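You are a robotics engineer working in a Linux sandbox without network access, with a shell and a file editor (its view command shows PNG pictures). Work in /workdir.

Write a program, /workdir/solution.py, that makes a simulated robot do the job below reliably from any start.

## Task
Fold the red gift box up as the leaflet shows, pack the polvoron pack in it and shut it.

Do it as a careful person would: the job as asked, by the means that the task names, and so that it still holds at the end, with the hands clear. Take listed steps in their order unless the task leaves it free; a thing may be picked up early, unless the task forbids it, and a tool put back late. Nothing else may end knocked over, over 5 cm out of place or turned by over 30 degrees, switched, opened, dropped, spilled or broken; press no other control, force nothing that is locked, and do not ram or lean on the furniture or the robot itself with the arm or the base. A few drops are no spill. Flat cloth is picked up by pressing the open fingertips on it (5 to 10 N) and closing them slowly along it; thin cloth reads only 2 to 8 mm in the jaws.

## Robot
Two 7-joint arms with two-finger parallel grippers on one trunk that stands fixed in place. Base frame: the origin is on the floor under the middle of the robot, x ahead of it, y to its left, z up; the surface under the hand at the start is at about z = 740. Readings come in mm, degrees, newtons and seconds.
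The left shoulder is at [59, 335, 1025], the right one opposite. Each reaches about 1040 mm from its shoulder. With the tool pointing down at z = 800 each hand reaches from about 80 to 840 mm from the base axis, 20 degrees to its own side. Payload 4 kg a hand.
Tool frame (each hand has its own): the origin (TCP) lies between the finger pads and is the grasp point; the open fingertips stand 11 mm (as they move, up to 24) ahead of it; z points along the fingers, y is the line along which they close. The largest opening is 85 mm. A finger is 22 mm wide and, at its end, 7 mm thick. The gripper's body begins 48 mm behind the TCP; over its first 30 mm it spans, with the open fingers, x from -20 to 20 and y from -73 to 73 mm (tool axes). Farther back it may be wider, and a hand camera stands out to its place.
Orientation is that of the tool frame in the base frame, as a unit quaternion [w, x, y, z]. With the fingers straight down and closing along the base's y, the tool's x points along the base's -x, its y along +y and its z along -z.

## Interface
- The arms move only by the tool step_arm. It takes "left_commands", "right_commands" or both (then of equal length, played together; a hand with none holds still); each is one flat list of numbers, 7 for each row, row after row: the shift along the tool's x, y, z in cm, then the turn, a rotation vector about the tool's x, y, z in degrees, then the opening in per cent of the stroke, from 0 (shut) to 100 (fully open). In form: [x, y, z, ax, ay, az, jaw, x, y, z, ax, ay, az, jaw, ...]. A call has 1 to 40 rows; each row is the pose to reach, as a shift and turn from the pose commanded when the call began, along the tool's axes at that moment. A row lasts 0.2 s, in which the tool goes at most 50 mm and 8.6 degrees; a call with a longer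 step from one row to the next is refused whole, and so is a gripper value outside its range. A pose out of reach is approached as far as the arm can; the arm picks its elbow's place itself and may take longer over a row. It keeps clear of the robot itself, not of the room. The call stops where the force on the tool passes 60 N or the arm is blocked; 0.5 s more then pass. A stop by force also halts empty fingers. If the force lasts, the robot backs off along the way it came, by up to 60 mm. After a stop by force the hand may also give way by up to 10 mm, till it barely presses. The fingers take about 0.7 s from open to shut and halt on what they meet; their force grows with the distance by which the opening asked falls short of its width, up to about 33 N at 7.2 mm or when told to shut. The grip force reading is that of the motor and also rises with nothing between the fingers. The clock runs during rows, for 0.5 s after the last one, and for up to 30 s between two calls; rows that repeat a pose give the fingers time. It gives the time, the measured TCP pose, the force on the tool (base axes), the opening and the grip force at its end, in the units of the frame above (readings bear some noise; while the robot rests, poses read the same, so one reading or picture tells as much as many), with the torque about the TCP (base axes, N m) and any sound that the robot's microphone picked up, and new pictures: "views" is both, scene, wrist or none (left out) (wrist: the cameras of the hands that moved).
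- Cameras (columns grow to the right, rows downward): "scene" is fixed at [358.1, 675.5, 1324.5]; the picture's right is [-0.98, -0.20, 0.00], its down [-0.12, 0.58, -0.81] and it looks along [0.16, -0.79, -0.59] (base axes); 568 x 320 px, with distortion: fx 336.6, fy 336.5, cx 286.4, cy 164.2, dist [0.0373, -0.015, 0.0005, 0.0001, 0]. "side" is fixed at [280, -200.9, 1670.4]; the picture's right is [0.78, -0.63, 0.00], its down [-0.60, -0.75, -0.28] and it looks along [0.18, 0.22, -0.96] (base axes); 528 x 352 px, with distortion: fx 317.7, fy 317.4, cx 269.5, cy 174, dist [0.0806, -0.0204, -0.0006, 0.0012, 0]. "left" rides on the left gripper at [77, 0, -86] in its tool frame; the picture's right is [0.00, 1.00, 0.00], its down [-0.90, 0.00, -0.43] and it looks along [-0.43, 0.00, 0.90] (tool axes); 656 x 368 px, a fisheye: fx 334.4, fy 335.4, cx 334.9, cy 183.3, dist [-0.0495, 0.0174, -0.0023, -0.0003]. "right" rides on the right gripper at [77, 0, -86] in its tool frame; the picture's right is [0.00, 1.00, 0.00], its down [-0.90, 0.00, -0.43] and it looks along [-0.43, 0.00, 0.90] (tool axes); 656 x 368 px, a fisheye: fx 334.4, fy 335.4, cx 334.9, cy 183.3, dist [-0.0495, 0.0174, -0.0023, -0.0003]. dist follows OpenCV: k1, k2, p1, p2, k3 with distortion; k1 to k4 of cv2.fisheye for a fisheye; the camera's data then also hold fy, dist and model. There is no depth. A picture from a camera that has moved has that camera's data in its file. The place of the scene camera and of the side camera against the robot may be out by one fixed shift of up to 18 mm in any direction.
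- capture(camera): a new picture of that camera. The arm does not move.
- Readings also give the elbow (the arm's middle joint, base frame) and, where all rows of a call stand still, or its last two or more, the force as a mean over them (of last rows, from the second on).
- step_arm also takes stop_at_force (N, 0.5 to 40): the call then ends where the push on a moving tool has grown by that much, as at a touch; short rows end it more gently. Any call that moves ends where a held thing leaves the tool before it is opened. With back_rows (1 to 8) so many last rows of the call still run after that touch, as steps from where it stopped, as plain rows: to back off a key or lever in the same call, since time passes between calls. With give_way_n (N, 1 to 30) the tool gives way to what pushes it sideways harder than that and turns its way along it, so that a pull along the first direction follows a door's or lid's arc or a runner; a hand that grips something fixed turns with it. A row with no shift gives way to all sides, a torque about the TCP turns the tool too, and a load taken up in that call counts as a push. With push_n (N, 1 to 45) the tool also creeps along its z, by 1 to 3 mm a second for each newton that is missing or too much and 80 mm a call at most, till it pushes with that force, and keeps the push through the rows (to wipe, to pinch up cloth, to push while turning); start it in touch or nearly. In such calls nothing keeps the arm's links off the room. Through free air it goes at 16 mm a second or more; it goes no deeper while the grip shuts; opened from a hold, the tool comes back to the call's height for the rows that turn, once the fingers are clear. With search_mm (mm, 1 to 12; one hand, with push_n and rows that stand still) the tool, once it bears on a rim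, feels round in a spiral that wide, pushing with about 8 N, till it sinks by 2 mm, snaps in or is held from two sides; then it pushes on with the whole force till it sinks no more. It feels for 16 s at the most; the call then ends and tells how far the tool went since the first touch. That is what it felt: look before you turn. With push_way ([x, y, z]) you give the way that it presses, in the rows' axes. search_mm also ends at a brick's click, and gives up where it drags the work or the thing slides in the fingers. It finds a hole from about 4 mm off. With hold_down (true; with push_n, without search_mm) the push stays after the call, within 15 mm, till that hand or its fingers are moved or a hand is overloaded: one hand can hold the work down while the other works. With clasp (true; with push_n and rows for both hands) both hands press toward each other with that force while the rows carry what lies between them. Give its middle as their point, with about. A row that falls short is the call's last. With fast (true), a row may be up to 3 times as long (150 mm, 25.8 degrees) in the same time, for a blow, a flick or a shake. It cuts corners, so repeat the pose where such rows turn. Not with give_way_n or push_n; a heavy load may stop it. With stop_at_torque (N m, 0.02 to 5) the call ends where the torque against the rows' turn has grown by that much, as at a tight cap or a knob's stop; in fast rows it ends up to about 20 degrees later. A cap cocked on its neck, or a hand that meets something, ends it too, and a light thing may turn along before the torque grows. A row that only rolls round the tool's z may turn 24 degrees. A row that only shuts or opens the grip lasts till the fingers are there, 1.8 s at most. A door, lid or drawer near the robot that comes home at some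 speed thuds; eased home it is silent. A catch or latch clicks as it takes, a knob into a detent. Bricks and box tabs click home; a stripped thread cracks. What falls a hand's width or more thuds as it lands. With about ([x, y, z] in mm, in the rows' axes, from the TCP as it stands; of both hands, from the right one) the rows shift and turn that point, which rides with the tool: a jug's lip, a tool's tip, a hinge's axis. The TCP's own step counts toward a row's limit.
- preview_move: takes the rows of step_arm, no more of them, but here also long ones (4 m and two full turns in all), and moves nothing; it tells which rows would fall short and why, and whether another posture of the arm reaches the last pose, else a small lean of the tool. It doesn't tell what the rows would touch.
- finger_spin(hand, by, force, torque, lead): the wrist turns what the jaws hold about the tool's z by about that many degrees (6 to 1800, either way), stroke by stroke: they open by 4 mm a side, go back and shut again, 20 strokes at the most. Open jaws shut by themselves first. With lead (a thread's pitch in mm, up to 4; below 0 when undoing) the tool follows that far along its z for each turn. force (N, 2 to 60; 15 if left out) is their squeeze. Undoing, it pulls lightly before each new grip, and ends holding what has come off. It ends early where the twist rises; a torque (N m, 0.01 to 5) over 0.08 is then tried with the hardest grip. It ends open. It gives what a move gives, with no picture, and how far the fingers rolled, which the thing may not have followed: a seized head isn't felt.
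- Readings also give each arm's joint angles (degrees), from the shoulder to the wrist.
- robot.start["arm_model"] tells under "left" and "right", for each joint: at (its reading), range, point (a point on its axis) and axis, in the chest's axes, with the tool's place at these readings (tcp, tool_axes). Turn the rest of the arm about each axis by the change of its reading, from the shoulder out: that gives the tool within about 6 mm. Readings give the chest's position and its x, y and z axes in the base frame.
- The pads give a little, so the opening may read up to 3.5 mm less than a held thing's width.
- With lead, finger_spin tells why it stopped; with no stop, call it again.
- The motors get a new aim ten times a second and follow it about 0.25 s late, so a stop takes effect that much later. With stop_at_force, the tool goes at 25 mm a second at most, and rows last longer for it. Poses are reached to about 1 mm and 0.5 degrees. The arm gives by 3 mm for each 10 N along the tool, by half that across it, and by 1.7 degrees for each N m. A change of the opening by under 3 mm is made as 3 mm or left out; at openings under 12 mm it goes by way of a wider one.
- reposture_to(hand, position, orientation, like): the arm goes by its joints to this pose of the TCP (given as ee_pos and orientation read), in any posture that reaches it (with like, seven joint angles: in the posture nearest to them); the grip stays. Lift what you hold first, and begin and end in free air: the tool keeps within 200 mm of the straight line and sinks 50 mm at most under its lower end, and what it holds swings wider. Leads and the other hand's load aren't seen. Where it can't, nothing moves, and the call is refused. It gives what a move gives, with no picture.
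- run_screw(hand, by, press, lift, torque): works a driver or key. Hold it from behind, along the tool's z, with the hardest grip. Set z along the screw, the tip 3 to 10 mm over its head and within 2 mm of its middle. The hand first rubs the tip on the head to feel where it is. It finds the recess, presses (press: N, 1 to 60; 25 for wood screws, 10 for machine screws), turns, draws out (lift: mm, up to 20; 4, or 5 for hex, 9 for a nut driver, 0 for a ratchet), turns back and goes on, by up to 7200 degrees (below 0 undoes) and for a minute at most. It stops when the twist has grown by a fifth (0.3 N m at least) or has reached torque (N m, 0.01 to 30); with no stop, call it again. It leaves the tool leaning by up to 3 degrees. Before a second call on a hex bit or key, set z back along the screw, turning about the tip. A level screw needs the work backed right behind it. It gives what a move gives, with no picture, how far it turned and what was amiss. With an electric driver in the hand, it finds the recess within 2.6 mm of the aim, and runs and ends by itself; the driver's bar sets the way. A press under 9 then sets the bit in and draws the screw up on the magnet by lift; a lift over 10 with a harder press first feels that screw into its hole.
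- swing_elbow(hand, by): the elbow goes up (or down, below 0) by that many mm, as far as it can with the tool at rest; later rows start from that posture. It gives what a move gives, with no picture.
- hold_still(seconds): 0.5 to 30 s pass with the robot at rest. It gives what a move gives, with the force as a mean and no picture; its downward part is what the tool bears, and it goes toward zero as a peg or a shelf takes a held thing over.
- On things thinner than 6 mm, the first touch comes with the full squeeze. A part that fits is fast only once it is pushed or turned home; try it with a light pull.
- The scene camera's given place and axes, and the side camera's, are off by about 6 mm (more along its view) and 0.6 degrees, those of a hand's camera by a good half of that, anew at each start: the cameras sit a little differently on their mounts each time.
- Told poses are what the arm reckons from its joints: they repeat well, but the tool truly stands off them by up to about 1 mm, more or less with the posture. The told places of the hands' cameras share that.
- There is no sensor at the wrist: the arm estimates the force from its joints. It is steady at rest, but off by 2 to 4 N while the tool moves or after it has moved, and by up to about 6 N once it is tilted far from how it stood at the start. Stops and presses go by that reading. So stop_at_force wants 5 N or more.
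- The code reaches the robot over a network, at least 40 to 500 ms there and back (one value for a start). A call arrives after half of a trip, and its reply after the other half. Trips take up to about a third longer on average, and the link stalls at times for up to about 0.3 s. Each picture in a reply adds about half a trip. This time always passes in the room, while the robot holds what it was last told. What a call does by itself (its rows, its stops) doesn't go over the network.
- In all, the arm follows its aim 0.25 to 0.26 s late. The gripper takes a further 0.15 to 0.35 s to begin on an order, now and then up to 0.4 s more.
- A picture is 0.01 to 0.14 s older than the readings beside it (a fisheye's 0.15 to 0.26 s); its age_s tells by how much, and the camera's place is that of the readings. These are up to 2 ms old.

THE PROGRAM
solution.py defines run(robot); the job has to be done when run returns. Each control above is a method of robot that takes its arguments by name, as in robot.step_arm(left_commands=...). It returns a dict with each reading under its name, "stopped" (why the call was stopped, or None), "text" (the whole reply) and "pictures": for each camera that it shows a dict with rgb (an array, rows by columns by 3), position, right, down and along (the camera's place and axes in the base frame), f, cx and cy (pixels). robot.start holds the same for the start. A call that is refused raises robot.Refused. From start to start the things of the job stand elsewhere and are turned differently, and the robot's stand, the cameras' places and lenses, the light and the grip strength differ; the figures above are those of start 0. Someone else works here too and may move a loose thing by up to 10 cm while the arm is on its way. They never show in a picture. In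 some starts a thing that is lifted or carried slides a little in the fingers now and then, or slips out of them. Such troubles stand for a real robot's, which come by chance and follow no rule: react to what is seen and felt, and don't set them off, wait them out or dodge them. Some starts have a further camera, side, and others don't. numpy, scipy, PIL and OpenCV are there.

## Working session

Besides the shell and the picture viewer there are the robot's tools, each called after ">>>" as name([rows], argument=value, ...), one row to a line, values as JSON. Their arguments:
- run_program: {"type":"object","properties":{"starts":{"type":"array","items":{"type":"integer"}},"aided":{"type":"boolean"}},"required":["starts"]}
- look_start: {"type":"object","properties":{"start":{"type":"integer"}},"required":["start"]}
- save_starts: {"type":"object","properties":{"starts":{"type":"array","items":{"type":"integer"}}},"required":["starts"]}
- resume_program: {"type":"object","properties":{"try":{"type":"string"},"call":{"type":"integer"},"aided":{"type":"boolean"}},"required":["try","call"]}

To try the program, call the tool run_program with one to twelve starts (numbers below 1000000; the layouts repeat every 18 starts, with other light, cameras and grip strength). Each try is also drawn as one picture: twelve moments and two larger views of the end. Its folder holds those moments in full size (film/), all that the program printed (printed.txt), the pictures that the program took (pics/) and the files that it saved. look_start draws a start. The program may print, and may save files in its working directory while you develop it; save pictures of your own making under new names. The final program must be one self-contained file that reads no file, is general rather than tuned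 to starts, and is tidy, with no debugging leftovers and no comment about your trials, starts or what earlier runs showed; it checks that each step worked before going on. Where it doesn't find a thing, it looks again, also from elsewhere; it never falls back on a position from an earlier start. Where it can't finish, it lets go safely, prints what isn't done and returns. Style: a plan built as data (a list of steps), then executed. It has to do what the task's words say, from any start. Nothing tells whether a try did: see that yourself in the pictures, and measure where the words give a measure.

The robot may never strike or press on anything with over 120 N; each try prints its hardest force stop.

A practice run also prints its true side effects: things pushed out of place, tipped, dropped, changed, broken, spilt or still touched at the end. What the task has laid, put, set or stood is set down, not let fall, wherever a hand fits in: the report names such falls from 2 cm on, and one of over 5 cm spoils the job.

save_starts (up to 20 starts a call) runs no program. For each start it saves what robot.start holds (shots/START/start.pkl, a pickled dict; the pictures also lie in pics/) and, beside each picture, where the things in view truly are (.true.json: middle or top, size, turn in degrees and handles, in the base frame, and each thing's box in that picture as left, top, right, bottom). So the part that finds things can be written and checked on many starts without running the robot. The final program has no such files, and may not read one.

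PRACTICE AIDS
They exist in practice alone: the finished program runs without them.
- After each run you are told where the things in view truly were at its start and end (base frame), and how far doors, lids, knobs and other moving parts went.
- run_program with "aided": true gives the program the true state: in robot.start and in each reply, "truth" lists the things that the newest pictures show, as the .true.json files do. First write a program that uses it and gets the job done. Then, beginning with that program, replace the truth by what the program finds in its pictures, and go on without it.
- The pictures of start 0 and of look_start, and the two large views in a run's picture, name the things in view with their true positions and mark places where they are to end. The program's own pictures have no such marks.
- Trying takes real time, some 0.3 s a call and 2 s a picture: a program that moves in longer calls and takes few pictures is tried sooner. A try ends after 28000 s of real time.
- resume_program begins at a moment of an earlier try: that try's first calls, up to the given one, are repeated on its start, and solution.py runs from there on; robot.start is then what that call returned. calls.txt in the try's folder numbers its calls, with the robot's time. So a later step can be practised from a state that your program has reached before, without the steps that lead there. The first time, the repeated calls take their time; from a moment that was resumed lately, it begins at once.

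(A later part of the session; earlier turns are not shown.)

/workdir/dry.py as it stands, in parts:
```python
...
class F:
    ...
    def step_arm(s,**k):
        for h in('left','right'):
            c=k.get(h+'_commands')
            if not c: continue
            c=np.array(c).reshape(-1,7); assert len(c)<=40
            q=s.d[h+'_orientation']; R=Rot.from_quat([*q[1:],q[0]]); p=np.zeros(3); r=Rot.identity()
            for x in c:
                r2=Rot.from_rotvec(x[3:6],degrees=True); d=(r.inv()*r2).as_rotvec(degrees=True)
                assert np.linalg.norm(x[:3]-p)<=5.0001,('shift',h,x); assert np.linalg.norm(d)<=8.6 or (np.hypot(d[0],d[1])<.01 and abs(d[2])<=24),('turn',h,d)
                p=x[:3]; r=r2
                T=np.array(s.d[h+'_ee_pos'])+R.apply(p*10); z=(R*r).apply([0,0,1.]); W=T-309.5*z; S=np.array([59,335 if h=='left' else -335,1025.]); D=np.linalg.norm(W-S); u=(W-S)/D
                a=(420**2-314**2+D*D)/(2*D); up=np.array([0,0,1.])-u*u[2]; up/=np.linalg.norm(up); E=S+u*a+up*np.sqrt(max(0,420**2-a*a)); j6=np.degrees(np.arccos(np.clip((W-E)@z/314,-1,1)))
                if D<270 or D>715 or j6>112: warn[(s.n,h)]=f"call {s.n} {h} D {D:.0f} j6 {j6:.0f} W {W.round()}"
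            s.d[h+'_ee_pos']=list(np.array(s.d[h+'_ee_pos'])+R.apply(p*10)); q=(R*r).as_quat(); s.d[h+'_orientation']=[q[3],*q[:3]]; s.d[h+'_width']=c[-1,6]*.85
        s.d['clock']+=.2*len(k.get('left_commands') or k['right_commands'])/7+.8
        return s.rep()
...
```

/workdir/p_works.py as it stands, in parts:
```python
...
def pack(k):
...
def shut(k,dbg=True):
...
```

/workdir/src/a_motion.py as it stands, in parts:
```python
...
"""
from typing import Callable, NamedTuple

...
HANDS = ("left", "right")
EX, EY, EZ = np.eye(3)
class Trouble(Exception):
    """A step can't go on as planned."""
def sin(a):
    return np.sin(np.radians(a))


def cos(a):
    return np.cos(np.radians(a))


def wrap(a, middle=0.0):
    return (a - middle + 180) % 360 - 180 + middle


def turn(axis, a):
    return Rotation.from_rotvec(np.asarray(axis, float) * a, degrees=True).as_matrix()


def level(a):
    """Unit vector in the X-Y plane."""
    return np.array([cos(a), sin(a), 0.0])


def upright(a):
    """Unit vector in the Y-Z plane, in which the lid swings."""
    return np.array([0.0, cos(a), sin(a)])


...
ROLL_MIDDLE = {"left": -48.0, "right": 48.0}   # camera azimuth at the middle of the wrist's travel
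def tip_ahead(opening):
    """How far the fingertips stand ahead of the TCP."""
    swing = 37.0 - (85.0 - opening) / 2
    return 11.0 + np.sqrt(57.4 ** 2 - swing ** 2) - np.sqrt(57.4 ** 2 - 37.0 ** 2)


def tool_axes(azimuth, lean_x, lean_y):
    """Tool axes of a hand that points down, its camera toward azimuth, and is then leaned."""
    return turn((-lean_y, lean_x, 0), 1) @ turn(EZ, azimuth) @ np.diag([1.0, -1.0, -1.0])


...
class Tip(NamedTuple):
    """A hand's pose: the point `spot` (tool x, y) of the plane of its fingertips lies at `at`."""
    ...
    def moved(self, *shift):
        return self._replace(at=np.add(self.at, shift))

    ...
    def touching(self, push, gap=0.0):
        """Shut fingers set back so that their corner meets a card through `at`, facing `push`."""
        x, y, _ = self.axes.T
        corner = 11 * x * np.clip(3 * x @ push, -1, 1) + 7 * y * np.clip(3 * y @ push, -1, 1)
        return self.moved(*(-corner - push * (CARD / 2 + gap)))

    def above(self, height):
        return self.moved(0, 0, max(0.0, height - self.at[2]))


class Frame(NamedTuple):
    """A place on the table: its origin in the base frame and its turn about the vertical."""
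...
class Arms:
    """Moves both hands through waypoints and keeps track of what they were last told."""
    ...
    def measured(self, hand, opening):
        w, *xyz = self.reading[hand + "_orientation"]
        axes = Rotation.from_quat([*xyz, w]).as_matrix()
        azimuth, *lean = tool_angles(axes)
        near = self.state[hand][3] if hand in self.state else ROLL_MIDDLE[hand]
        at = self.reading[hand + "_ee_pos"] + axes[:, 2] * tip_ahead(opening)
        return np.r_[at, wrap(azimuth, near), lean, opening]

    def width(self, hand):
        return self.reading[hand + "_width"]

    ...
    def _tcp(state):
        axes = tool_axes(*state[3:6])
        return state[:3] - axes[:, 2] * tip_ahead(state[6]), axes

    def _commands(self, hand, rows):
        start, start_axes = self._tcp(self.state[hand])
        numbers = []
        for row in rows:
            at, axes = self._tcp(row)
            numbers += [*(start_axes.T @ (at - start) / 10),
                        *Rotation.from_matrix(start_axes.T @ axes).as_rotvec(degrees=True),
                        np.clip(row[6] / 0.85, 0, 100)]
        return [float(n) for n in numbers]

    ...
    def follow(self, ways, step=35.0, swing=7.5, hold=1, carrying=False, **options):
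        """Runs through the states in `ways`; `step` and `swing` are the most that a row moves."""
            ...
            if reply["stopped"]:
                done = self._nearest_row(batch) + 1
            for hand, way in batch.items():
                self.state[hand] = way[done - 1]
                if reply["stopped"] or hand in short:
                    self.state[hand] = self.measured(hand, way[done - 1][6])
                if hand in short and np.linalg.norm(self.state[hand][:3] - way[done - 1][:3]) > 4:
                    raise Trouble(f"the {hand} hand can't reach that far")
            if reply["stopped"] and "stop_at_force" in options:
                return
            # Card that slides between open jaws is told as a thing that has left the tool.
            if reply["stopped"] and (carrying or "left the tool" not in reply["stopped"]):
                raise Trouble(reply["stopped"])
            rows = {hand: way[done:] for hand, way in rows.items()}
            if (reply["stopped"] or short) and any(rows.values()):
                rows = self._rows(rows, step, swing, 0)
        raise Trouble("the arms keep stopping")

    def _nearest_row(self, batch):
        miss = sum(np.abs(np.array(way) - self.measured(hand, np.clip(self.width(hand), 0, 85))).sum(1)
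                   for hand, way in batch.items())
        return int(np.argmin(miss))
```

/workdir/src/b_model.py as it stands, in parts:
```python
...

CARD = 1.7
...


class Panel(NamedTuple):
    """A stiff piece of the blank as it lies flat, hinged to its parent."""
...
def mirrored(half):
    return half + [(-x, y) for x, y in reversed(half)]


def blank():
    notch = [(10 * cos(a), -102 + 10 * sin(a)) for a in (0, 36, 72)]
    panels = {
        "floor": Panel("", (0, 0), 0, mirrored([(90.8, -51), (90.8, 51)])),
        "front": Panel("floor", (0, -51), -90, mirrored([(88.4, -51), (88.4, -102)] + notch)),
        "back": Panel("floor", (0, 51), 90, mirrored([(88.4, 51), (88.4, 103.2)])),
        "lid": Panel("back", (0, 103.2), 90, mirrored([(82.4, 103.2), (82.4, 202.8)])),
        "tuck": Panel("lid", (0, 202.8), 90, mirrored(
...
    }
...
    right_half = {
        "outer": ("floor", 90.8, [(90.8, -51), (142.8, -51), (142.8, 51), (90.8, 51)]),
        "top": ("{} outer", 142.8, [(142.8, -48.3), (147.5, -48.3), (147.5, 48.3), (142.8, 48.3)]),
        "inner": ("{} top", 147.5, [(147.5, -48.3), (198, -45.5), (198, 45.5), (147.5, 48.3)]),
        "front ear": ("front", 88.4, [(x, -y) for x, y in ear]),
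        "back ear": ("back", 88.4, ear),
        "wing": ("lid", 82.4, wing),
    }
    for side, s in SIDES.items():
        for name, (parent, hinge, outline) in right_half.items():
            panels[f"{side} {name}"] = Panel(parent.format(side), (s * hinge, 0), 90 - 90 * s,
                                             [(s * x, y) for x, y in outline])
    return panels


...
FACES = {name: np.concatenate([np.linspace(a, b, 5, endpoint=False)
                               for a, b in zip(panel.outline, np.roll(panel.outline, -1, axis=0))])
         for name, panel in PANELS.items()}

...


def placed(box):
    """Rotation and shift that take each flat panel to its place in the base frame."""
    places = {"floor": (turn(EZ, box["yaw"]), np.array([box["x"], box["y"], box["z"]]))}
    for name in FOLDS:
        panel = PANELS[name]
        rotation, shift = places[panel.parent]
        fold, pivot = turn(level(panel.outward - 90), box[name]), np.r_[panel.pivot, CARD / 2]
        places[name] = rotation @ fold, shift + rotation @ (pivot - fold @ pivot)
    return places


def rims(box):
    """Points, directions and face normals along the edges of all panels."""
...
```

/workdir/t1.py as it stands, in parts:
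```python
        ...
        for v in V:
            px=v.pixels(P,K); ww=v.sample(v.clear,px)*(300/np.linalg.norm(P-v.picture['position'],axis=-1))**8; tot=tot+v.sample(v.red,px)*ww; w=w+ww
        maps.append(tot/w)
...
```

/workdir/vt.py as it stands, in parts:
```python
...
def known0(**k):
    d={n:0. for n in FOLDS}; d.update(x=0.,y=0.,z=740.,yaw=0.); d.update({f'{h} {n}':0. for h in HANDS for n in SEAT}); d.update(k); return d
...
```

```bash
cd /workdir; python3 - <<'P'
s=open('src/b_model.py').read()
s=s.replace('''        "tuck": Panel("lid", (0, 202.8), 90, mirrored([(79, 202.8), (79, 236), (75.5, 244.5), (67, 248)])),
''','''        "tuck": Panel("lid", (0, 202.8), 90, mirrored(
            [(78.5, 202.8), (78.5, 229), (76.5, 236), (71.5, 243.5), (64, 248), (58, 249)])),
''')
s=s.replace('''    ear = [(88.4, 53.5), (135.5, 53.5), (135.5, 85), (112, 99), (88.4, 100)]
    wing = [(82.4, 104), (100, 108), (115, 130), (125, 150), (125, 184), (82.4, 198)]
''','''    ear = [(88.4, 53), (131.5, 53), (135, 57), (135, 85.3), (110.5, 99.5), (88.4, 100.8)]
    wing = [(82.4, 105.3), (89, 106.5), (95.3, 109.3), (103.8, 115.5), (112.5, 125.3), (126.3, 147),
            (126.3, 182.8), (82.4, 198)]
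''')
s=s.replace('[(142.8, -47), (147.5, -47), (147.5, 47), (142.8, 47)]','[(142.8, -48.3), (147.5, -48.3), (147.5, 48.3), (142.8, 48.3)]')
s=s.replace('[(147.5, -47), (198, -45), (198, 45), (147.5, 47)]','[(147.5, -48.3), (198, -45.5), (198, 45.5), (147.5, 48.3)]')
s=s.replace('''

def placed(box):''','''

def pack_print():
    """Points of the purple, green and red ovals on the pack's top, in the pack's frame."""
    oval = np.array([(r * 11.3 * cos(a), r * 23 * sin(a), PACK_HEIGHT)
                     for r, step in ((0.5, 90), (0.9, 30)) for a in range(0, 360, step)])
    return {"purple": oval + (51.5, 0, 0), "green": oval[np.abs(oval[:, 1]) > 10], "red": oval - (51.5, 0, 0)}


def placed(box):''')
s=s.replace("CARD = 1.7\n","CARD = 1.7\nPACK_WIDTH, PACK_HEIGHT = 52.0, 26.0\n")
open('src/b_model.py','w').write(s)
P
cat > src/c_sight.py <<'E'
# ---------------------------------------------------------------- seeing

SEAT = {"dx": 3.0, "dy": 3.0, "dz": 5.0, "rx": 0.4, "ry": 0.4, "rz": 0.4}   # how far a camera may sit off
SEATS = {f"{hand} {name}": spread for hand in HANDS for name, spread in SEAT.items()}


def sample(image, pixels):
    rows = pixels.reshape(-1, *pixels.shape[-2:]).astype(np.float32)
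    return cv2.remap(image, rows[..., 0], rows[..., 1], cv2.INTER_LINEAR).reshape(pixels.shape[:-1])


class View:
    """One picture of a hand's camera."""

    def __init__(self, hand, picture):
        self.hand, self.picture = hand, picture
        rgb = cv2.GaussianBlur(picture["rgb"].astype(np.float32), (0, 0), 0.7)
        r, g, b = rgb.transpose(2, 0, 1)
        self.redness = (r - g - 0.5 * (g - b)) / (r + g + 30)
        self.colours = {"red": np.clip((self.redness - 0.05) / 0.18, 0, 1),
                        "green": np.clip((g - np.maximum(r, b)) / (g + 30) / 0.2, 0, 1),
                        "purple": np.clip((b - np.maximum(g, 0.85 * r)) / (b + 30) / 0.15, 0, 1)}
        dark = cv2.morphologyEx((rgb.max(2) < 55).astype(np.uint8), cv2.MORPH_OPEN, np.ones((3, 3)))
        self.clear = 1 - cv2.dilate(dark, np.ones((13, 13))).astype(np.float32)
        blobs, _ = cv2.findContours((self.redness > 0.15).astype(np.uint8), cv2.RETR_EXTERNAL,
                                    cv2.CHAIN_APPROX_SIMPLE)
        self.colours["card"] = cv2.drawContours(np.zeros_like(self.clear), blobs, -1, 1, cv2.FILLED)

    def pixels(self, points, known):
        """Projects base-frame points, with the camera's seat corrected by what is known of it."""
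        picture = self.picture
        seat = np.array([known[f"{self.hand} {name}"] for name in SEAT])
        axes = np.array([picture["right"], picture["down"], picture["along"]])
        local = ((points - picture["position"]) @ axes.T - seat[:3]) @ turn(seat[3:], 1)
        radius = np.hypot(local[..., 0], local[..., 1]) + 1e-9
        angle = np.minimum(np.arctan2(radius, local[..., 2]), 1.5)
        scale = angle * np.polyval([*picture["dist"][::-1], 1], angle ** 2) / radius
        return (local[..., :2] * scale[..., None] * (picture["f"], picture["fy"])
                + (picture["cx"], picture["cy"]))

    def cover(self, known):
        """The part of the picture that the card should cover."""
        mask = np.zeros_like(self.clear)
        faces = [np.c_[FACES[name], np.full(len(FACES[name]), height)] @ rotation.T + shift
                 for name, (rotation, shift) in placed(known).items() for height in (0, CARD)]
        corners = np.round(self.pixels(np.concatenate(faces), known) * 8).astype(np.int32)
        for face in np.split(corners, np.cumsum([len(face) for face in faces])[:-1]):
            cv2.fillPoly(mask, [face], 1, shift=3)
        return mask

    def mismatch(self, known):
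        """How many pixels the model and the picture disagree on, beyond a constant."""
        return float((self.cover(known) * (1 - 2 * self.colours["card"]) * self.clear).sum())

    def edges(self, known, reach):
        """Matches the model's outline with the card's, which may lie `reach` pixels off."""
        points, directions, faces = rims(known)
        at = self.pixels(points, known)
        along = self.pixels(points + directions, known) - at
        length = np.linalg.norm(along, axis=1)
        normal = along[:, ::-1] * (1, -1) / (length[:, None] + 1e-9)
        cover, beside = self.cover(known), np.arange(3, 6)[:, None, None] * normal
        ahead, behind = sample(cover, at + beside).max(0), sample(cover, at - beside).max(0)
        normal = normal * np.where(ahead < behind, 1, -1)[:, None]
        face = np.sign(((self.pixels(points + faces, known) - at) * normal).sum(1)) * CARD / 2
        at = self.pixels(points + faces * face[:, None], known)

        steps = np.arange(-reach - 3, reach + 3.01, 0.5)[:, None]
        line = at + steps[..., None] * normal
        redness, clear = sample(self.redness, line), sample(self.clear, line)
        fall = redness[4:-8] - redness[8:-4]
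        plausible = (redness[:-12] > 0.17) & (redness[12:] < 0.13) & (clear[12:] > 0.5)
        score = fall * plausible * np.exp(-0.5 * (steps[6:-6] / reach) ** 2)
        best = score.argmax(0)
        near = np.abs(np.arange(len(fall))[:, None] - best) <= 3
        weight = np.maximum(fall - 0.3 * fall[best, np.arange(len(best))], 0) * near + 1e-9
        target = at + normal * ((weight * steps[6:-6]).sum(0) / weight.sum(0))[:, None]
        shows = (np.minimum(ahead, behind) < 0.1) & (length > 0.25) & (clear[len(steps) // 2 + 6] > 0.9)
        return Edges(self, shows, face[shows], normal[shows], target[shows], score.max(0)[shows] > 0.03)


class Edges(NamedTuple):
    """The rim points that should show against the background in a view, and where they were found."""
    view: View
    shows: np.ndarray
    face: np.ndarray
    normal: np.ndarray
    target: np.ndarray
    found: np.ndarray

    def misses(self, known, points, faces):
        at = self.view.pixels(points[self.shows] + faces[self.shows] * self.face[:, None], known)
        return ((at - self.target) * self.normal).sum(1)


class Fit(NamedTuple):
    """The values that explain the pictures best, their doubt, and the share of outline they explain."""
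    values: dict
    doubt: dict
    share: float


def fit(views, guess, spread, reaches=(14, 10, 7, 5, 3, 3)):
    """Moves the values named in `spread` (their likely errors) till model and pictures agree."""
    names, prior = list(spread), 1 / np.array(list(spread.values()), float) ** 2
    known = dict(guess)

    def misses(values):
        points, _, faces = rims(values)
        return np.concatenate([e.misses(values, points, faces) for e in edges])

    for reach in reaches:
        edges = [view.edges(known, reach) for view in views]
        found = np.concatenate([e.found for e in edges])
        miss = misses(known)
        slopes = np.array([(misses({**known, name: known[name] + 0.05}) - miss) / 0.05 for name in names]).T
        away = np.array([known[name] - guess[name] for name in names])
        change = np.zeros(len(names))
        for _ in range(5):
            weight = 0.5 * found / (1 + ((miss + slopes @ change) / (0.4 * reach)) ** 2) ** 2
            system = slopes.T @ (slopes * weight[:, None]) + np.diag(prior)
            change = -np.linalg.solve(system, slopes.T @ (weight * miss) + prior * away)
        known.update({name: known[name] + step for name, step in zip(names, change)})
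    hits = (found & (np.abs(miss + slopes @ change) < 1.5)).sum()
    return Fit(known, dict(zip(names, np.sqrt(np.diag(np.linalg.inv(system))))), hits / max(len(miss), 60))


def search(views, known, marks, centre, reach, yaws, cell):
    """Finds a thing by its `marks` (points in its frame, by colour) within `reach` of `centre`.

    Returns its frame and how well its least visible colour matches, from 0 to 1."""
    def match(places, yaw):
        matches = []
        for colour, points in marks.items():
            points = places[:, None] + points @ turn(EZ, yaw).T
            total, weight = 0.004, 0.01
            for view in views:
                pixels = view.pixels(points, known)
                clear = sample(view.clear, pixels)
                total, weight = total + clear * sample(view.colours[colour], pixels), weight + clear
            matches.append((total / weight).mean(1))
        return np.array(matches)

    swing = yaws[1] - yaws[0]
    for _ in range(4):
        x, y = np.meshgrid(*(c + np.arange(-r, r + cell / 2, cell) for c, r in zip(centre, reach)))
        places = np.c_[x.ravel(), y.ravel(), np.full(x.size, known["z"])]
        matches = np.array([match(places, yaw) for yaw in yaws])
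        i, j = np.unravel_index(matches.sum(1).argmax(), (len(yaws), len(places)))
        centre, yaw, quality = places[j], yaws[i], matches[i, :, j].min()
        reach, yaws = (1.2 * cell,) * 2, yaw + swing * np.arange(-1.2, 1.3, 0.3)
        cell, swing = 0.3 * cell, 0.3 * swing
    return Frame(centre, wrap(yaw)), quality


def card_marks(known):
    """Points spread over the card, folded as it is, in the box frame."""
    points = rims({**known, "x": 0, "y": 0, "z": 0, "yaw": 0})[0]
    return {"card": points[::8]}


E
sed -i 's/for h in HANDS for n in MOUNT/for h in HANDS for n in SEAT/; s/e.misses(known,R)/e.misses(known,R[0],R[2])/' vt.py
cat > t3.py <<'E'
from vt import *
for s in (1,0,5,6,14):
    L=pickle.load(open(f'runs/034_start{s}/log.pkl','rb'))
    T={t['name']:t for l in L for t in l[3]}; p=T['polvoron pack']; b=T['red gift box']
    V=[View(h,p_) for tag,h,p_,t in L]; K=known0()
    t0=time.time(); f,q=search(V[:4],K,card_marks(K),(450,100),(200,400),np.arange(0,360,15),25); t1=time.time()
    F=fit(V[:4],{**K,'x':f.origin[0],'y':f.origin[1],'yaw':f.yaw},dict(x=20,y=20,yaw=5,**SEATS))
    print(s,'box',f.origin[:2]-b['centre'][:2],round(f.yaw-b['yaw'],1),round(q,2),round(t1-t0,1),'fit',np.array([F.values[k] for k in('x','y','yaw')])-[*b['centre'][:2],b['yaw']],round(F.share,2))
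    F=fit(V,F.values,dict(x=20,y=20,yaw=5,**SEATS)); print('   all',np.array([F.values[k] for k in('x','y','yaw')])-[*b['centre'][:2],b['yaw']],round(F.share,2))
    t0=time.time(); f,q=search(V[:4],F.values,pack_print(),(450,0),(220,450),np.arange(0,360,15),12); t1=time.time()
    print('   pack',f.origin[:2]-p['centre'][:2],round(f.yaw-p['yaw'],1),round(q,2),round(t1-t0,1))
    for v in V[4:6]:
        t0=time.time(); f,q=search([v],F.values,pack_print(),p['centre'][:2],(130,130),np.arange(0,360,15),12); t1=time.time()
        print('   near',f.origin[:2]-p['centre'][:2],round(f.yaw-p['yaw'],1),round(q,2),round(t1-t0,1))
E
python3 t3.py
```

```text
1 box [-5.6  -4.68] -0.6 0.89 1.3 fit [-0.51 -1.19 -0.48] 1.0
   all [-0.25 -0.01 -0.27] 1.0
   pack [-0.08  0.68] 0.1 0.82 1.8
   near [0.88 0.6 ] 0.1 0.98 0.1
   near [0.88 0.24] -0.4 0.94 0.1
0 box [ 32.6  -85.25] 124.4 0.88 1.2 fit [  51.84 -100.31  124.75] 0.17
   all [ 53.61 -96.93 124.4 ] 0.15
   pack [-1.27  0.16] -0.4 0.58 1.7
   near [0.56 0.49] -0.4 0.97 0.1
   near [ 0.24 -0.16] -0.4 0.9 0.1
5 box [0.1 4.3] -1.3 0.87 1.0 fit [ 1.01 -0.35  0.25] 0.99
   all [0.33 0.74 0.12] 0.98
   pack [-0.4 -0.6] -0.9 0.78 1.6
   near [ 0.88 -0.2 ] -0.9 0.99 0.1
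   near [ 0.56 -0.52] -0.9 0.99 0.1
6 box [-0.43  3.  ] 0.4 0.92 0.9 fit [-0.18 -1.13  0.23] 1.0
   all [ 0.61 -0.48  0.24] 1.0
   pack [-0.08 -0.16] -0.5 0.93 2.1
   near [ 0.13 -0.52] -0.9 0.97 0.1
   near [ 0.56 -0.2 ] -0.9 0.96 0.2
14 box [0.32 2.85] 0.3 0.9 1.2 fit [0.49 0.96 0.4 ] 0.98
   all [0.54 0.03 0.32] 1.0
   pack [ 0.12 -0.05] -0.4 0.88 2.1
   near [0.56 0.16] -0.8 0.93 0.1
   near [ 1.21 -0.16] -0.5 0.94 0.1
```

```bash
cd /workdir; python3 - <<'P'
s=open('src/c_sight.py').read()
a=s.index('def card_marks')
s=s[:a]+'''def card_marks(known):
    """Points on the card, folded as it is, and on the table round it, in the box frame."""
    places = placed({**known, "x": 0, "y": 0, "z": 0, "yaw": 0})
    card, footprint = [], np.zeros((120, 120), np.uint8)
    for name, (rotation, shift) in places.items():
        face = np.c_[FACES[name], np.zeros(len(FACES[name]))] @ rotation.T + shift
        cv2.fillPoly(footprint, [np.round(face[:, 1::-1] / 5 + 60).astype(np.int32)], 1)
        card += list(0.7 * face[::len(face) // 4] + 0.3 * face.mean(0))
    ring = cv2.dilate(footprint, np.ones((9, 9))) - cv2.dilate(footprint, np.ones((7, 7)))
    table = (np.argwhere(ring)[::7] - 60) * 5.0
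    return {"card": np.array(card), "table": np.c_[table, np.zeros(len(table))]}


'''
s=s.replace('''        self.colours["card"] = cv2.drawContours(np.zeros_like(self.clear), blobs, -1, 1, cv2.FILLED)
''','''        self.colours["card"] = cv2.drawContours(np.zeros_like(self.clear), blobs, -1, 1, cv2.FILLED)
        self.colours["table"] = 1 - self.colours["card"]
''')
open('src/c_sight.py','w').write(s)
P
python3 t3.py | grep box; grep -h "'170'" runs/02[5-8]*/solution.py runs/031*/solution.py | cut -c1-120; cat runs/028_start4/printed.txt | cut -c1-150 | tail -32
```

```text
1 box [-0.57  0.35] 0.5 1.0 1.8 fit [-0.45 -1.15 -0.48] 1.0
0 box [-1.48 -7.33] 0.3 1.0 1.0 fit [ 0.29 -3.57 -0.31] 1.0
5 box [-2.   -1.68] 0.9 0.99 1.1 fit [ 0.97 -0.41  0.25] 0.99
6 box [ 1.15 -0.15] -0.5 0.99 0.9 fit [-0.14 -1.17  0.22] 1.0
14 box [ 5.57 -2.1 ] 0.7 1.0 0.9 fit [0.59 0.9  0.39] 0.98
    G(k,h,[O(92.5,18,0,12)],v=6,hold=2,tag='170');k.look('side')
    G(k,h,[O(92.5,18,0,12)],v=6,hold=2,tag='170')
    G(k,h,[O(92.5,18,0,12)],v=6,hold=2,tag='170')
    G(k,h,[O(92.5,17,0,20),O(92.5,19,0,12)],v=6,hold=2,tag='170');lk()
   T: B=87 F=87 LBe=83 LFe=84 Li=31 Lo=42 Lt=8 RBe=90 RFe=90 Ri=83 Ro=90 Rt=97 box396,148,-90
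   T: B=88 F=88 LBe=77 Li=18 Lo=18 Lt=1 RBe=89 RFe=89 Ri=82 Ro=90 Rt=98 box396,148,-90 lid=-30
up t265.1 L[-86.6   0.7  67.8] F[-4 -2  1] w0 j7 135  
   T: B=88 F=88 LBe=90 LFe=90 Li=24 Lo=90 Lt=5 RBe=89 RFe=89 Ri=82 Ro=90 Rt=98 box396,148,-90
iron t267.9 L[-85.8   1.2  53.2] F[-3 -2  6] w0 j7 99  
   T: B=88 F=88 LBe=89 LFe=89 Li=22 Lo=87 Lt=86 RBe=89 RFe=89 Ri=82 Ro=90 Rt=98 box396,148,-90
   T: B=88 F=88 LBe=85 LFe=85 Li=19 Lo=46 Lt=43 RBe=89 RFe=89 Ri=82 Ro=90 Rt=98 box396,147,-90
90 t273.7 L[-75.3   0.6  54.7] F[-3 -1 -1] w43 j7 129  
   T: B=88 F=88 LBe=89 LFe=89 Li=22 Lo=86 Lt=53 RBe=89 RFe=89 Ri=82 Ro=90 Rt=98 box396,147,-90
120 t276.1 L[-77.2   1.   38.7] F[ 0 -1  1] w32 j7 99  
   T: B=88 F=88 LBe=89 LFe=89 Li=34 Lo=88 Lt=88 RBe=89 RFe=89 Ri=82 Ro=90 Rt=98 box396,147,-90
150 t277.8 L[-81.2   0.7  24.9] F[ 0 -1  2] w22 j7 98  
   T: B=88 F=88 LBe=89 LFe=89 Li=50 Lo=89 Lt=101 RBe=89 RFe=89 Ri=82 Ro=90 Rt=98 box396,147,-90
b t279.8 L[-84.8   1.   19.1] F[ 4 -1 14] w20 j7 94  
   T: B=88 F=88 LBe=90 LFe=90 Li=65 Lo=90 Lt=98 RBe=89 RFe=89 Ri=82 Ro=90 Rt=98 box396,147,-90
d t281.9 L[-88.    1.5  16.9] F[ 5 -2 17] w16 j7 94  
   T: B=88 F=88 LBe=89 LFe=89 Li=94 Lo=89 Lt=79 RBe=89 RFe=89 Ri=82 Ro=90 Rt=98 box396,147,-90
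shut t284.4 L[-88.    1.3  15.4] F[0 1 5] w6 j7 98  
   T: B=88 F=88 LBe=90 LFe=90 Li=107 Lo=90 Lt=74 RBe=89 RFe=89 Ri=82 Ro=90 Rt=98 box396,147,-90
press t286.5 L[-87.9   2.    8.7] F[-2  0 28] w6 j7 96  heard: click
   T: B=88 F=88 LBe=90 LFe=90 Li=86 Lo=90 Lt=94 RBe=89 RFe=89 Ri=82 Ro=90 Rt=98 box396,147,-90
open t288.7 L[-88.4   0.8  16.4] F[0 0 0] w25 j7 98  
   T: B=89 F=89 LBe=89 LFe=89 Li=87 Lo=90 Lt=92 RBe=89 RFe=89 Ri=82 Ro=90 Rt=98 box396,147,-90
```

```bash
cd /workdir; cat > src/d_job.py <<'E'
# ---------------------------------------------------------------- what the robot knows

TABLE = 740.0
POSE = {"x": 20.0, "y": 20.0, "yaw": 5.0}   # how far the box may shift unnoticed during a step
GOOD_SHARE = 0.6


class Job:
    """The arms, and what has been seen of the box and the pack."""

    def __init__(self, robot):
        self.robot, self.arms = robot, Arms(robot)
        self.known = {**dict.fromkeys([*POSE, *FOLDS, *SEATS], 0.0), "z": TABLE}
        self.loose = {**SEATS, "z": 8.0}   # values that each fit still has to find
        self.pack = None
        self.clicked = set()
        self.attempt = 0

    def __getitem__(self, name):
        return self.known[name]

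    def frame(self, x, y, yaw=0.0):
        return Frame(np.array([x, y, self["z"]]), yaw)

    @property
    def box(self):
        return self.frame(self["x"], self["y"], self["yaw"])

    @property
    def headroom(self):
        """A height at which fingertips pass over everything."""
        return max(80.0, rims(self.known)[0][:, 2].max() - self["z"] + 35)

    def together(self, ways, frame=None, **options):
        frame = frame or self.box
        self.arms.follow({hand: [frame.state(hand, tip) for tip in tips] for hand, tips in ways.items()},
                         **options)

    def move(self, hand, *tips, **options):
        self.together({hand: tips}, **options)

    def rise(self, hands=HANDS):
        top = self["z"] + self.headroom
        ways = {hand: [np.r_[state[:2], top, state[3:]]]
                for hand, state in self.arms.state.items() if hand in hands and state[2] < top - 1}
        if ways:
            self.arms.follow(ways, hold=0)

    def roll(self, goals):
        """Turns the wrists on the spot to the azimuths of the goal states."""
        ways = {hand: [np.r_[self.arms.state[hand][:3], goal[3], self.arms.state[hand][4:]]]
                for hand, goal in goals.items() if abs(goal[3] - self.arms.state[hand][3]) > 30}
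        if ways:
            self.arms.follow(ways, swing=20, hold=0)

    def approach(self, tips, frame=None):
        """From the lookouts over everything, and then down, to the tips."""
        self.roll({hand: (frame or self.box).state(hand, tip) for hand, tip in tips.items()})
        self.together({hand: [tip.above(self.headroom), tip] for hand, tip in tips.items()}, frame)

    def capture(self, hands=HANDS):
        return [View(hand, self.robot.capture(camera=hand)["pictures"][hand]) for hand in hands]

    def views_from(self, x, y, azimuth, height=250, apart=150):
        """Pictures from two lookouts on either side of a place."""
        self.rise()
        goals = {hand: self.frame(x, y).state(hand, Tip((0, -side * apart, height), azimuth))
                 for hand, side in SIDES.items()}
        self.arms.follow({hand: [np.r_[goal[:3], self.arms.state[hand][3], goal[4:]]]
                          for hand, goal in goals.items()}, hold=0)
        self.roll(goals)
        self.arms.follow({hand: [goal] for hand, goal in goals.items()}, hold=1)
        return self.capture()

    def look(self, *outcomes):
        """Finds the box anew; `outcomes` are fold angles that the last step may have left."""
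        facing = abs(wrap(self["yaw"], -90) + 90) < 45 and self["front"] > 45
        x, y = np.clip(self["x"], 360, 440), np.clip(self["y"], 0, 150)
        lookouts = [(x + 60, y + 30, 0), (x - 10, y, 180)]
        views = []
        for lookout in lookouts[::-1] if facing else lookouts:
            views += self.views_from(*lookout)
            if self.locate(views, outcomes):
                return views
        raise Trouble("the box can't be made out")

    def locate(self, views, outcomes=(), reach=(130, 130)):
        """Fits the box to the views, searching within `reach` if it isn't where it was."""
        outcomes = [*outcomes, {}]
        changing = {name: 20.0 for outcome in outcomes for name in outcome}
        spread = {**POSE, **dict.fromkeys(FOLDS, 1.5), **changing, **self.loose}

        def mismatch(values):
            return sum(view.mismatch(values) for view in views)

        def best_fit(known):
            best = min((fit(views, {**known, **outcome}, spread) for outcome in outcomes),
                       key=lambda result: mismatch(result.values))
            for name in changing:
                other = min(({**best.values, name: angle} for angle in range(-50, 130, 10)), key=mismatch)
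                if mismatch(other) < mismatch(best.values) - 100:
                    best = min(best, fit(views, other, spread), key=lambda result: mismatch(result.values))
            return best

        best = best_fit(self.known)
        if best.share < GOOD_SHARE:
            frame, _ = search(views, self.known, card_marks({**self.known, **outcomes[0]}),
                              self.box.origin[:2], reach, np.arange(0, 360, 15), 20)
            best = best_fit({**self.known, "x": frame.origin[0], "y": frame.origin[1], "yaw": frame.yaw})
        if best.share >= GOOD_SHARE:
            self.known = best.values
        return best.share >= GOOD_SHARE

    def spot_pack(self, views, centre, reach, least=0.5):
        frame, quality = search(views, self.known, pack_print(), centre, reach, np.arange(0, 360, 15), 12)
        self.pack = frame if quality >= least else None
        return self.pack is not None

    def withdraw(self):
        """Opens the jaws a little and draws the hands back along their fingers, then up."""
        for hand, state in self.arms.state.items():
            if state[2] < self["z"] + self.headroom:
                loose = np.r_[state[:6], min(85, max(state[6], self.arms.width(hand)) + 14)]
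                back = loose - np.r_[70 * tool_axes(*state[3:6])[:, 2], 0, 0, 0, 0]
                for way in (loose, back):
                    with suppress(Trouble):
                        self.arms.follow({hand: [way]}, step=15, hold=2)
        with suppress(Trouble):
            self.rise()


E
cat > src/e_steps.py <<'E'
# ---------------------------------------------------------------- finding and arranging things

ACROSS = (400.0, 90.0, 0.0)      # the box's place for raising the long walls: lid to the left
FACING = (400.0, 120.0, -90.0)   # its place for the rest: front wall toward the robot
PARKING = (450.0, -300.0, 0.0)   # where the pack waits
SHOULDERS = {"left": (59, 335, 1025), "right": (59, -335, 1025)}
POSTURE = (-20, 25, -45, 85, 18, 75, -35)   # elbow up and out, wrist near the middle of its travel


def take_stand(job):
    for hand, side in SIDES.items():
        state = job.frame(0, 0).state(hand, Tip((440, 80 - 220 * side, 290), 0, opening=job.arms.state[hand][6]))
        job.arms.reposture(hand, state, POSTURE)


def survey(job):
    """Looks over the table, from further places while the box or the pack is missing."""
    views, found = job.views_from(440, 80, 0, 290, 220), False
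    for lookout in ((400, 80, 180, 290, 220), (440, -40, 0, 300, 260), (420, 200, 180, 300, 280)):
        views = views[-4:] + job.views_from(*lookout)
        job.known.update(x=450, y=100)
        found = job.locate(views, reach=(200, 400))
        if job.spot_pack(views, (450, 0), (220, 500)) and found:
            return
    raise Trouble("the pack isn't to be seen" if found else "the box isn't to be seen")


def feel_table(job):
    """Touches the box's floor for the table's height."""
    hand = "left" if job["y"] > -50 else "right"
    tip = Tip((0, 0, 25), -job["yaw"])
    job.approach({hand: tip})
    job.move(hand, tip.moved(0, 0, -40), step=2, stop_at_force=8)
    felt = job.arms.state[hand][2] - CARD
    if not job.arms.reading["stopped"] or abs(felt - job["z"]) > 15:
        raise Trouble("the box's floor wasn't felt")
    job.known["z"] = TABLE if abs(felt - TABLE) < 2 else felt   # the arm's reading is no finer
    job.loose = SEATS


def calibrate(job):
    """Finds how the cameras sit on the hands, from several views of the flat blank."""
    x, y = job["x"], job["y"] + 45
    views = []
    for lookout in ((x + 70, y, 0, 210), (x, y, 0, 120, 130), (x, y, 180, 120, 130), (x - 70, y, 180, 210)):
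        views += job.views_from(*lookout)
    result = fit(views, job.known, {**POSE, **SEATS})
    if result.share < 0.85:
        raise Trouble("the views of the blank disagree")
    job.known, job.loose = result.values, {}


def is_at(frame, place, within=15.0, turned=5.0):
    return np.hypot(*(frame.origin[:2] - place[:2])) < within and abs(wrap(frame.yaw - place[2])) < turned


def handier(hand, tips, frame):
    """Of several equal ways to hold the hand, the one that leaves its wrist most room to turn."""
    return min(tips, key=lambda tip: abs(frame.state(hand, tip)[3] - ROLL_MIDDLE[hand]))


def carry(job, tips, frames):
    """Takes the hands along with a frame that passes through `frames`."""
    ways = {hand: [frame.state(hand, tip) for frame in frames] for hand, tip in tips.items()}
    for hand, way in ways.items():
        for before, state in zip([job.arms.state[hand]] + way, way):
            state[3] = wrap(state[3], before[3])
    job.arms.follow(ways, step=20, swing=6)


def slide_blank(job, place):
    """Shifts the blank and turns it part of the way, a fingertip in each of two opposite notches."""
    middle = np.array([0, 45, 0])
    start = job.box.origin + turn(EZ, job["yaw"]) @ middle
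    goal = job.frame(*place).origin + turn(EZ, place[2]) @ middle
    swing = np.clip(wrap(place[2] - job["yaw"]), -70, 70)
    stations = [(start + (goal - start) * k, job["yaw"]) for k in (0, 0.5)]
    stations += [(goal, job["yaw"] + swing * k) for k in np.linspace(0, 1, 8)]
    frames = [Frame(at - turn(EZ, yaw) @ middle, yaw) for at, yaw in stations]

    def notches(corner, gap, height):
        at = np.multiply(corner, (142 + gap, 62 + gap))
        return {hand: handier(hand, [Tip((*(side * at), height), a) for a in (90, -90)], frames[4])
                for hand, side in SIDES.items()}

    def room(corner):
        """How far the wrists stay from the ends of their reach, and from crossing."""
        wrists = {hand: np.array([frame.state(hand, tip)[:3] for frame in frames]) + (0, 0, 333)
                  for hand, tip in notches(corner, 0, 0).items()}
        spans = np.concatenate([np.linalg.norm(wrists[hand] - SHOULDERS[hand], axis=1) for hand in HANDS])
        return min(spans.min() - 245, 725 - spans.max(), (wrists["left"] - wrists["right"])[:, 1].min() / 2)

    corner = max(((1, 1), (1, -1), (-1, 1), (-1, -1)), key=room)
    job.approach(notches(corner, 9, 70))
    job.together({hand: [tip] for hand, tip in notches(corner, 9, 8).items()})
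    job.together({hand: [notches(corner, gap, -1)[hand] for gap in (9, 3)] for hand in HANDS}, step=6)
    carry(job, notches(corner, 3, -1), frames)
    job.known.update(x=frames[-1].origin[0], y=frames[-1].origin[1], yaw=frames[-1].yaw)
    job.together({hand: [tip] for hand, tip in notches(corner, 7, 4).items()})


def front_grip(job, reach, opening, azimuth=0):
    """Fingers astride the front wall, their tips `reach` from its hinge."""
    at = np.array([-25, -51, CARD / 2]) + upright(180 - job["front"]) * reach
    return Tip(at, azimuth, 90 - job["front"], -90, opening)


def slide_box(job, place):
    """Takes the box by its front wall and slides it to the place."""
    start, goal = job.box, job.frame(*place)
    swing = np.clip(wrap(goal.yaw - start.yaw), -100, 100)
    frames = [Frame(start.origin + (goal.origin - start.origin) * k, start.yaw + swing * k)
              for k in np.linspace(0, 1, 9)]
    azimuth = handier("right", [front_grip(job, 0, 0, a) for a in (0, 180)], frames[4]).azimuth
    job.approach({"right": front_grip(job, 70, 26, azimuth)})
    job.move("right", front_grip(job, 28, 26, azimuth), step=15)
    job.move("right", front_grip(job, 28, 0, azimuth), hold=3)
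    carry(job, {"right": front_grip(job, 28, 0, azimuth)}, frames)
    job.known.update(x=goal.origin[0], y=goal.origin[1], yaw=frames[-1].yaw)
    job.move("right", front_grip(job, 28, 22, azimuth), hold=2)
    job.move("right", front_grip(job, 75, 22, azimuth), step=20)


def bring(job, place):
    """Slides the box until it is seen to lie at the place."""
    for _ in range(5):
        if is_at(job.box, place):
            return
        (slide_box if job["front"] > 60 else slide_blank)(job, place)
        job.look()
    raise Trouble("the box doesn't follow the hands")


# ---------------------------------------------------------------- the pack

def pack_grip(job, hand, height, opening, frame):
    return handier(hand, [Tip((0, 0, height), a, opening=opening) for a in (0, 180)], frame)


def find_pack(job):
    """Looks for the pack where it was, then over the whole table."""
    for lookout in ((400, -100, 180, 290, 200), (440, -60, 0, 290, 220), (420, 200, 180, 300, 250)):
        if job.spot_pack(job.views_from(*lookout), (450, 0), (220, 500)):
            return
    raise Trouble("the pack isn't to be seen")


def move_pack(job, goal, clearance):
    """Picks the pack up and sets it down in the goal frame, lifted by `clearance` on the way."""
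    if job.pack is None:
        find_pack(job)
    hand = "right" if job.pack.origin[1] < 200 else "left"
    job.approach({hand: pack_grip(job, hand, 110, 80, job.pack)}, job.pack)
    for _ in range(4):
        before = job.pack
        if not job.spot_pack(job.capture([hand]), before.origin[:2], (130, 130)):
            raise Trouble("the pack isn't where it was")
        low = job.arms.state[hand][2] < job["z"] + 70
        if low and is_at(job.pack, (*before.origin[:2], before.yaw), 5, 5):
            break
        job.move(hand, pack_grip(job, hand, 60, 80, job.pack), frame=job.pack, hold=2)
    else:
        raise Trouble("the pack doesn't lie still")
    start, job.pack = job.pack, None
    job.move(hand, pack_grip(job, hand, 11, 80, start), frame=start, step=12)
    job.move(hand, pack_grip(job, hand, 11, PACK_WIDTH - 3, start), frame=start, hold=3)
    if job.arms.width(hand) < PACK_WIDTH - 2:
        raise Trouble("the jaws missed the pack")
    held = [pack_grip(job, hand, 11 + clearance, PACK_WIDTH - 3, frame) for frame in (start, goal)]
    job.move(hand, held[0], frame=start, step=15, carrying=True)
    job.move(hand, held[1], frame=goal, step=25, swing=6, carrying=True)
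    job.move(hand, held[1].moved(0, 0, 12 - clearance), frame=goal, step=15, hold=0, carrying=True)
    job.move(hand, held[1].moved(0, 0, -clearance), frame=goal, step=4)
    job.move(hand, pack_grip(job, hand, 11, 62, goal), frame=goal, hold=3)
    job.move(hand, pack_grip(job, hand, 25, 62, goal), pack_grip(job, hand, 110, 62, goal), frame=goal, step=15, hold=2)
    job.spot_pack(job.capture([hand]), goal.origin[:2], (60, 60))


def park_pack(job):
    move_pack(job, job.frame(*PARKING), 14)


def is_parked(job):
    return job.pack is not None and job.pack.origin[1] + 68 * abs(sin(job.pack.yaw)) < -265


def pack_box(job):
    move_pack(job, Frame(job.box.origin + CARD * EZ, job["yaw"]), 75)


def is_packed(job):
    if job.pack is None:
        return False
    x, y, _ = turn(EZ, -job["yaw"]) @ (job.pack.origin - job.box.origin)
    return abs(x) < 9 and abs(y) < 14 and abs(sin(job.pack.yaw - job["yaw"])) < 0.15


# ---------------------------------------------------------------- the long walls

def hands_at(side):
    """The hand on that side of the box, and the other."""
    return (side, "left" if side == "right" else "right")


def pry(job, hand, edge, inward, length):
    """Sets shut fingertips against the edge of a flat flap and lifts it by friction."""
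    def tip(depth, height, lean=0.0):
        return Tip(np.r_[edge, height] + level(inward) * depth, inward, lean, inward + 180, spot=(11, 0))

    radius = length - 7
    job.move(hand, tip(-7, 20), tip(-7, 4), tip(-7, 1), tip(-7, -2))
    job.move(hand, tip(7, -2), step=3)
    job.move(hand, *(tip(length - radius * cos(a), radius * sin(a) - 1.5, a / 2) for a in range(5, 51, 5)), step=4)
    job.move(hand, tip(-15, 35, 25), step=15)


def lift_tuck(job):
    hold = Tip((0, 150, 25), 90, 35, -90, 85)
    job.approach({"left": Tip((0, 255, 60), -90), "right": hold.moved(0, -20, 35)})
    job.move("right", hold)
    job.move("right", hold.moved(0, 0, -31), step=6)
    pry(job, "left", (0, 248), -90, 45)
    job.move("right", hold.moved(0, -10, 15), step=15)


FLOOR_HOLD = Tip((-25, -5, 20), -90, 35, 90, 85)   # the left hand's open fingertips, over the floor


def lift_front(job):
    job.approach({"left": FLOOR_HOLD.moved(0, 15, 40), "right": Tip((-25, -120, 60), 90)})
    job.move("left", FLOOR_HOLD)
    job.move("left", FLOOR_HOLD.moved(0, 0, -21), step=6)
    pry(job, "right", (-25, -102), 90, 51)
    job.move("left", FLOOR_HOLD, step=15)


def raise_front(job):
    """Folds the front wall nearly flat onto the floor, so that it springs back to upright."""
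    def sweep(angle):
        tip = Tip((0, 0, 0), 0, np.interp(angle, (60, 140), (50, 35)), -90)
        x, y, _ = tip.axes.T
        push = upright(90 - angle)
        at = (-25, -51, CARD / 2) + upright(180 - angle) * 42 - push * (7 * abs(y @ push) + CARD / 2)
        return tip._replace(at=at).above(1 + 7 * abs(y[2]))

    under = Tip((-25, -99, 6.5), 0, 50, -90)
    job.approach({"left": FLOOR_HOLD.moved(0, 15, 40), "right": under.moved(0, -25, 55)})
    job.together({"left": [FLOOR_HOLD], "right": [under.moved(0, -21, 24)]})
    job.move("left", FLOOR_HOLD.moved(0, 0, -21), step=6)
    job.move("right", under.moved(0, -16, 0), under, *map(sweep, range(20, 141, 10)), step=10)
    job.move("left", FLOOR_HOLD.moved(0, 10, -5), FLOOR_HOLD.moved(0, 35, -5), FLOOR_HOLD.moved(0, 35, -18), step=10)
    job.move("right", sweep(150), sweep(175 + 5 * job.attempt), step=6)
    job.move("right", *map(sweep, range(150, 69, -10)), step=12)
    job.together({"left": [FLOOR_HOLD.moved(0, 45, 20)], "right": [sweep(70).moved(0, -20, 30)]}, step=20)


def raise_back(job):
    """Takes the lid and, by it, folds the back wall far over, so that it springs back to upright."""
    def lid(wall, slope, opening=0, reach=75):
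        at = (0, 51, CARD / 2) + upright(wall) * 52.2 + upright(slope) * reach
        return Tip(at, 0, 90 - slope, 90, opening)

    def scoop(y, z, lean=55):
        return Tip((0, y, z), 0, lean, 90, 50, (0, -25))

    flat = job["back"] < 30
    rest = job["back"], job["back"] + job["lid"]
    job.approach({"left": scoop(270, 60) if flat else lid(*rest, 50, 170), "right": front_grip(job, 70, 30)})
    job.move("right", front_grip(job, 25, 30), step=20)
    job.move("right", front_grip(job, 25, 0), hold=3)
    if flat:
        job.move("left", scoop(265, 30), scoop(262, 7), scoop(235, 7), scoop(232, 25), scoop(222, 55, 60),
                 scoop(171, 41, 64), step=10)
        job.move("left", Tip((0, 171, 42), 0, 64, 90), hold=4)
        job.move("left", lid(45, 45), lid(80, 65), step=12, hold=0)
    else:
        job.move("left", lid(*rest, 50), step=15)
        job.move("left", lid(*rest), hold=4)
    if job.arms.width("left") < 0.5:
        raise Trouble("the jaws missed the lid")
    job.move("left", lid(110, 80), lid(125, 85), step=12)
    job.move("right", front_grip(job, 25, 70), hold=2)
    job.move("right", front_grip(job, 90, 70), Tip((0, -200, 170), 0, 20, -90, 30))
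    job.move("left", lid(150, 95), lid(165, 102), lid(180, 110), lid(190 + 4 * job.attempt, 114), step=10)
    job.move("left", lid(150, 95), lid(125, 82), lid(105, 72), lid(86, 58, 0, 72), step=12)
    job.move("left", lid(86, 58, 30, 72), hold=3)
    job.move("left", lid(86, 58, 30, 165))


# ---------------------------------------------------------------- the ends

def lift_end(job, side):
    hand, other = hands_at(side)
    s, outward = SIDES[side], 90 - 90 * SIDES[side]
    hold = Tip((s * 112, -22, 15), -90, 30, outward + 180)
    job.approach({other: hold.moved(-s * 25, 0, 80), hand: Tip((s * 225, -22, 80), outward + 180, 15, outward)})
    job.move(other, hold)
    job.move(other, hold.moved(0, 0, -24), step=6)
    pry(job, hand, (s * 198, -22), outward + 180, 53)
    job.together({other: [hold.moved(-s * 40, 0, 85)], hand: [Tip((s * 230, -22, 90), outward + 180, 25, outward)]})


def floor_hold(side, height):
    """The other hand's shut fingertips over the floor, leaning away from the end that is worked on."""
    away = 90 + 90 * SIDES[side]
    return Tip((-SIDES[side] * 20, -12, height), away, 20, away, spot=(11, 0))


def hold_floor(job, side, working_tip):
    hand, other = hands_at(side)
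    job.approach({other: floor_hold(side, 90), hand: working_tip})
    job.move(other, floor_hold(side, 10))
    job.move(other, floor_hold(side, -6), step=6)


def fold_ears(job, side):
    """Sweeps both ears of an end far inward, so that they spring back to square."""
    hand, other = hands_at(side)
    s = SIDES[side]

    def sweep(wall, angle, gap=0.0):
        f = 1 if wall == "back" else -1
        up, inward = upright(90 - f * (90 - job[wall])), upright(90 + f * job[wall])
        at = (s * 88.4, f * 51, CARD / 2) + up * 12
        at = at + (s * EX * cos(angle) + inward * sin(angle)) * np.interp(angle, (0, 90, 150), (38, 31, 39))
        lean = np.interp(angle, (0, 50), (53, 42)) if wall == "back" else 42
        tip = Tip(at, -90, lean, 90 - 90 * s - (12 * s if wall == "back" else 0))
        return tip.touching(inward * cos(angle) - s * EX * sin(angle), gap).above(np.interp(angle, (0, 50), (16, 9)))

    hold_floor(job, side, sweep("front", -48, 6).moved(s * 70, -15, 60))
    for wall, f in (("front", -1), ("back", 1)):
        start, end = sweep(wall, -48, 6), sweep(wall, 75)
        job.move(hand, start.moved(s * 70, f * 15, 60), start.moved(s * 35, f * 15, 0), start)
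        job.move(hand, *(sweep(wall, a) for a in range(-30, 151, 15)), step=10)
        job.move(hand, *(sweep(wall, a) for a in range(135, 74, -15)), end.moved(s * 40, 0, 10),
                 end.moved(s * 70, 0, 60), step=20)
    job.move(other, floor_hold(side, 90), step=20)


def lock_end(job, side):
    """Rolls an end's outer wall, top and inner wall over the ears and presses its tab home."""
    hand, other = hands_at(side)
    s, outward = SIDES[side], 90 - 90 * SIDES[side]

    def ray(angle):
        return np.array([s * cos(angle), 0, sin(angle)])

    def outer(x, z, lean, opening):
        """The outer finger's tip at x, z."""
        return Tip((s * x, 0, z), -90, lean, outward, opening, (0, -s * opening / 2))

    def behind(wall, bend, reach, lean, opening, finger=1):
        """A finger's tip (1: the inner one) under the inner wall, which is bent against the outer."""
        tip = Tip((0, 0, 0), -90, lean, outward, opening, (0, finger * s * (opening / 2 + 3.5)))
        push = ray(wall + bend + 90)
        at = (s * 90.8, 0, CARD / 2) + 52 * ray(wall) + 4.7 * ray(wall + bend / 2) + reach * ray(wall + bend)
        return tip._replace(at=at - push * (CARD / 2 + 3.5 * abs(tip.axes[:, 1] @ push)))

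    def astride(z, opening):
        return Tip((s * 88.4, 0, z), -90, opening=opening)

    hold_floor(job, side, outer(235, 70, 50, 30))
    job.move(hand, outer(225, 40, 50, 30), outer(210, 6.5, 50, 30))
    job.move(hand, outer(184, 6.5, 50, 30), behind(8, 22, 27, 50, 30, -1), behind(25, 32, 27, 50, 30, -1),
             behind(42, 42, 27, 45, 30, -1), step=10)
    job.move(hand, behind(25, 25, 30, 50, 30, -1), outer(185, 25, 50, 30), outer(215, 35, 50, 30),
             outer(215, 22, 50, 0), step=15)
    # The crease beside the outer wall has to give before the next one, so it is ironed first.
    job.move(hand, behind(10, 15, 36, 50, 0), behind(25, 30, 36, 50, 0), behind(45, 35, 30, 50, 0),
             behind(70, 30, 20, 48, 0), behind(89, 35, 14, 40, 0), step=10)
    job.move(hand, outer(87, 62, 15, 0), outer(86, 50, -5, 0), step=6, hold=2)
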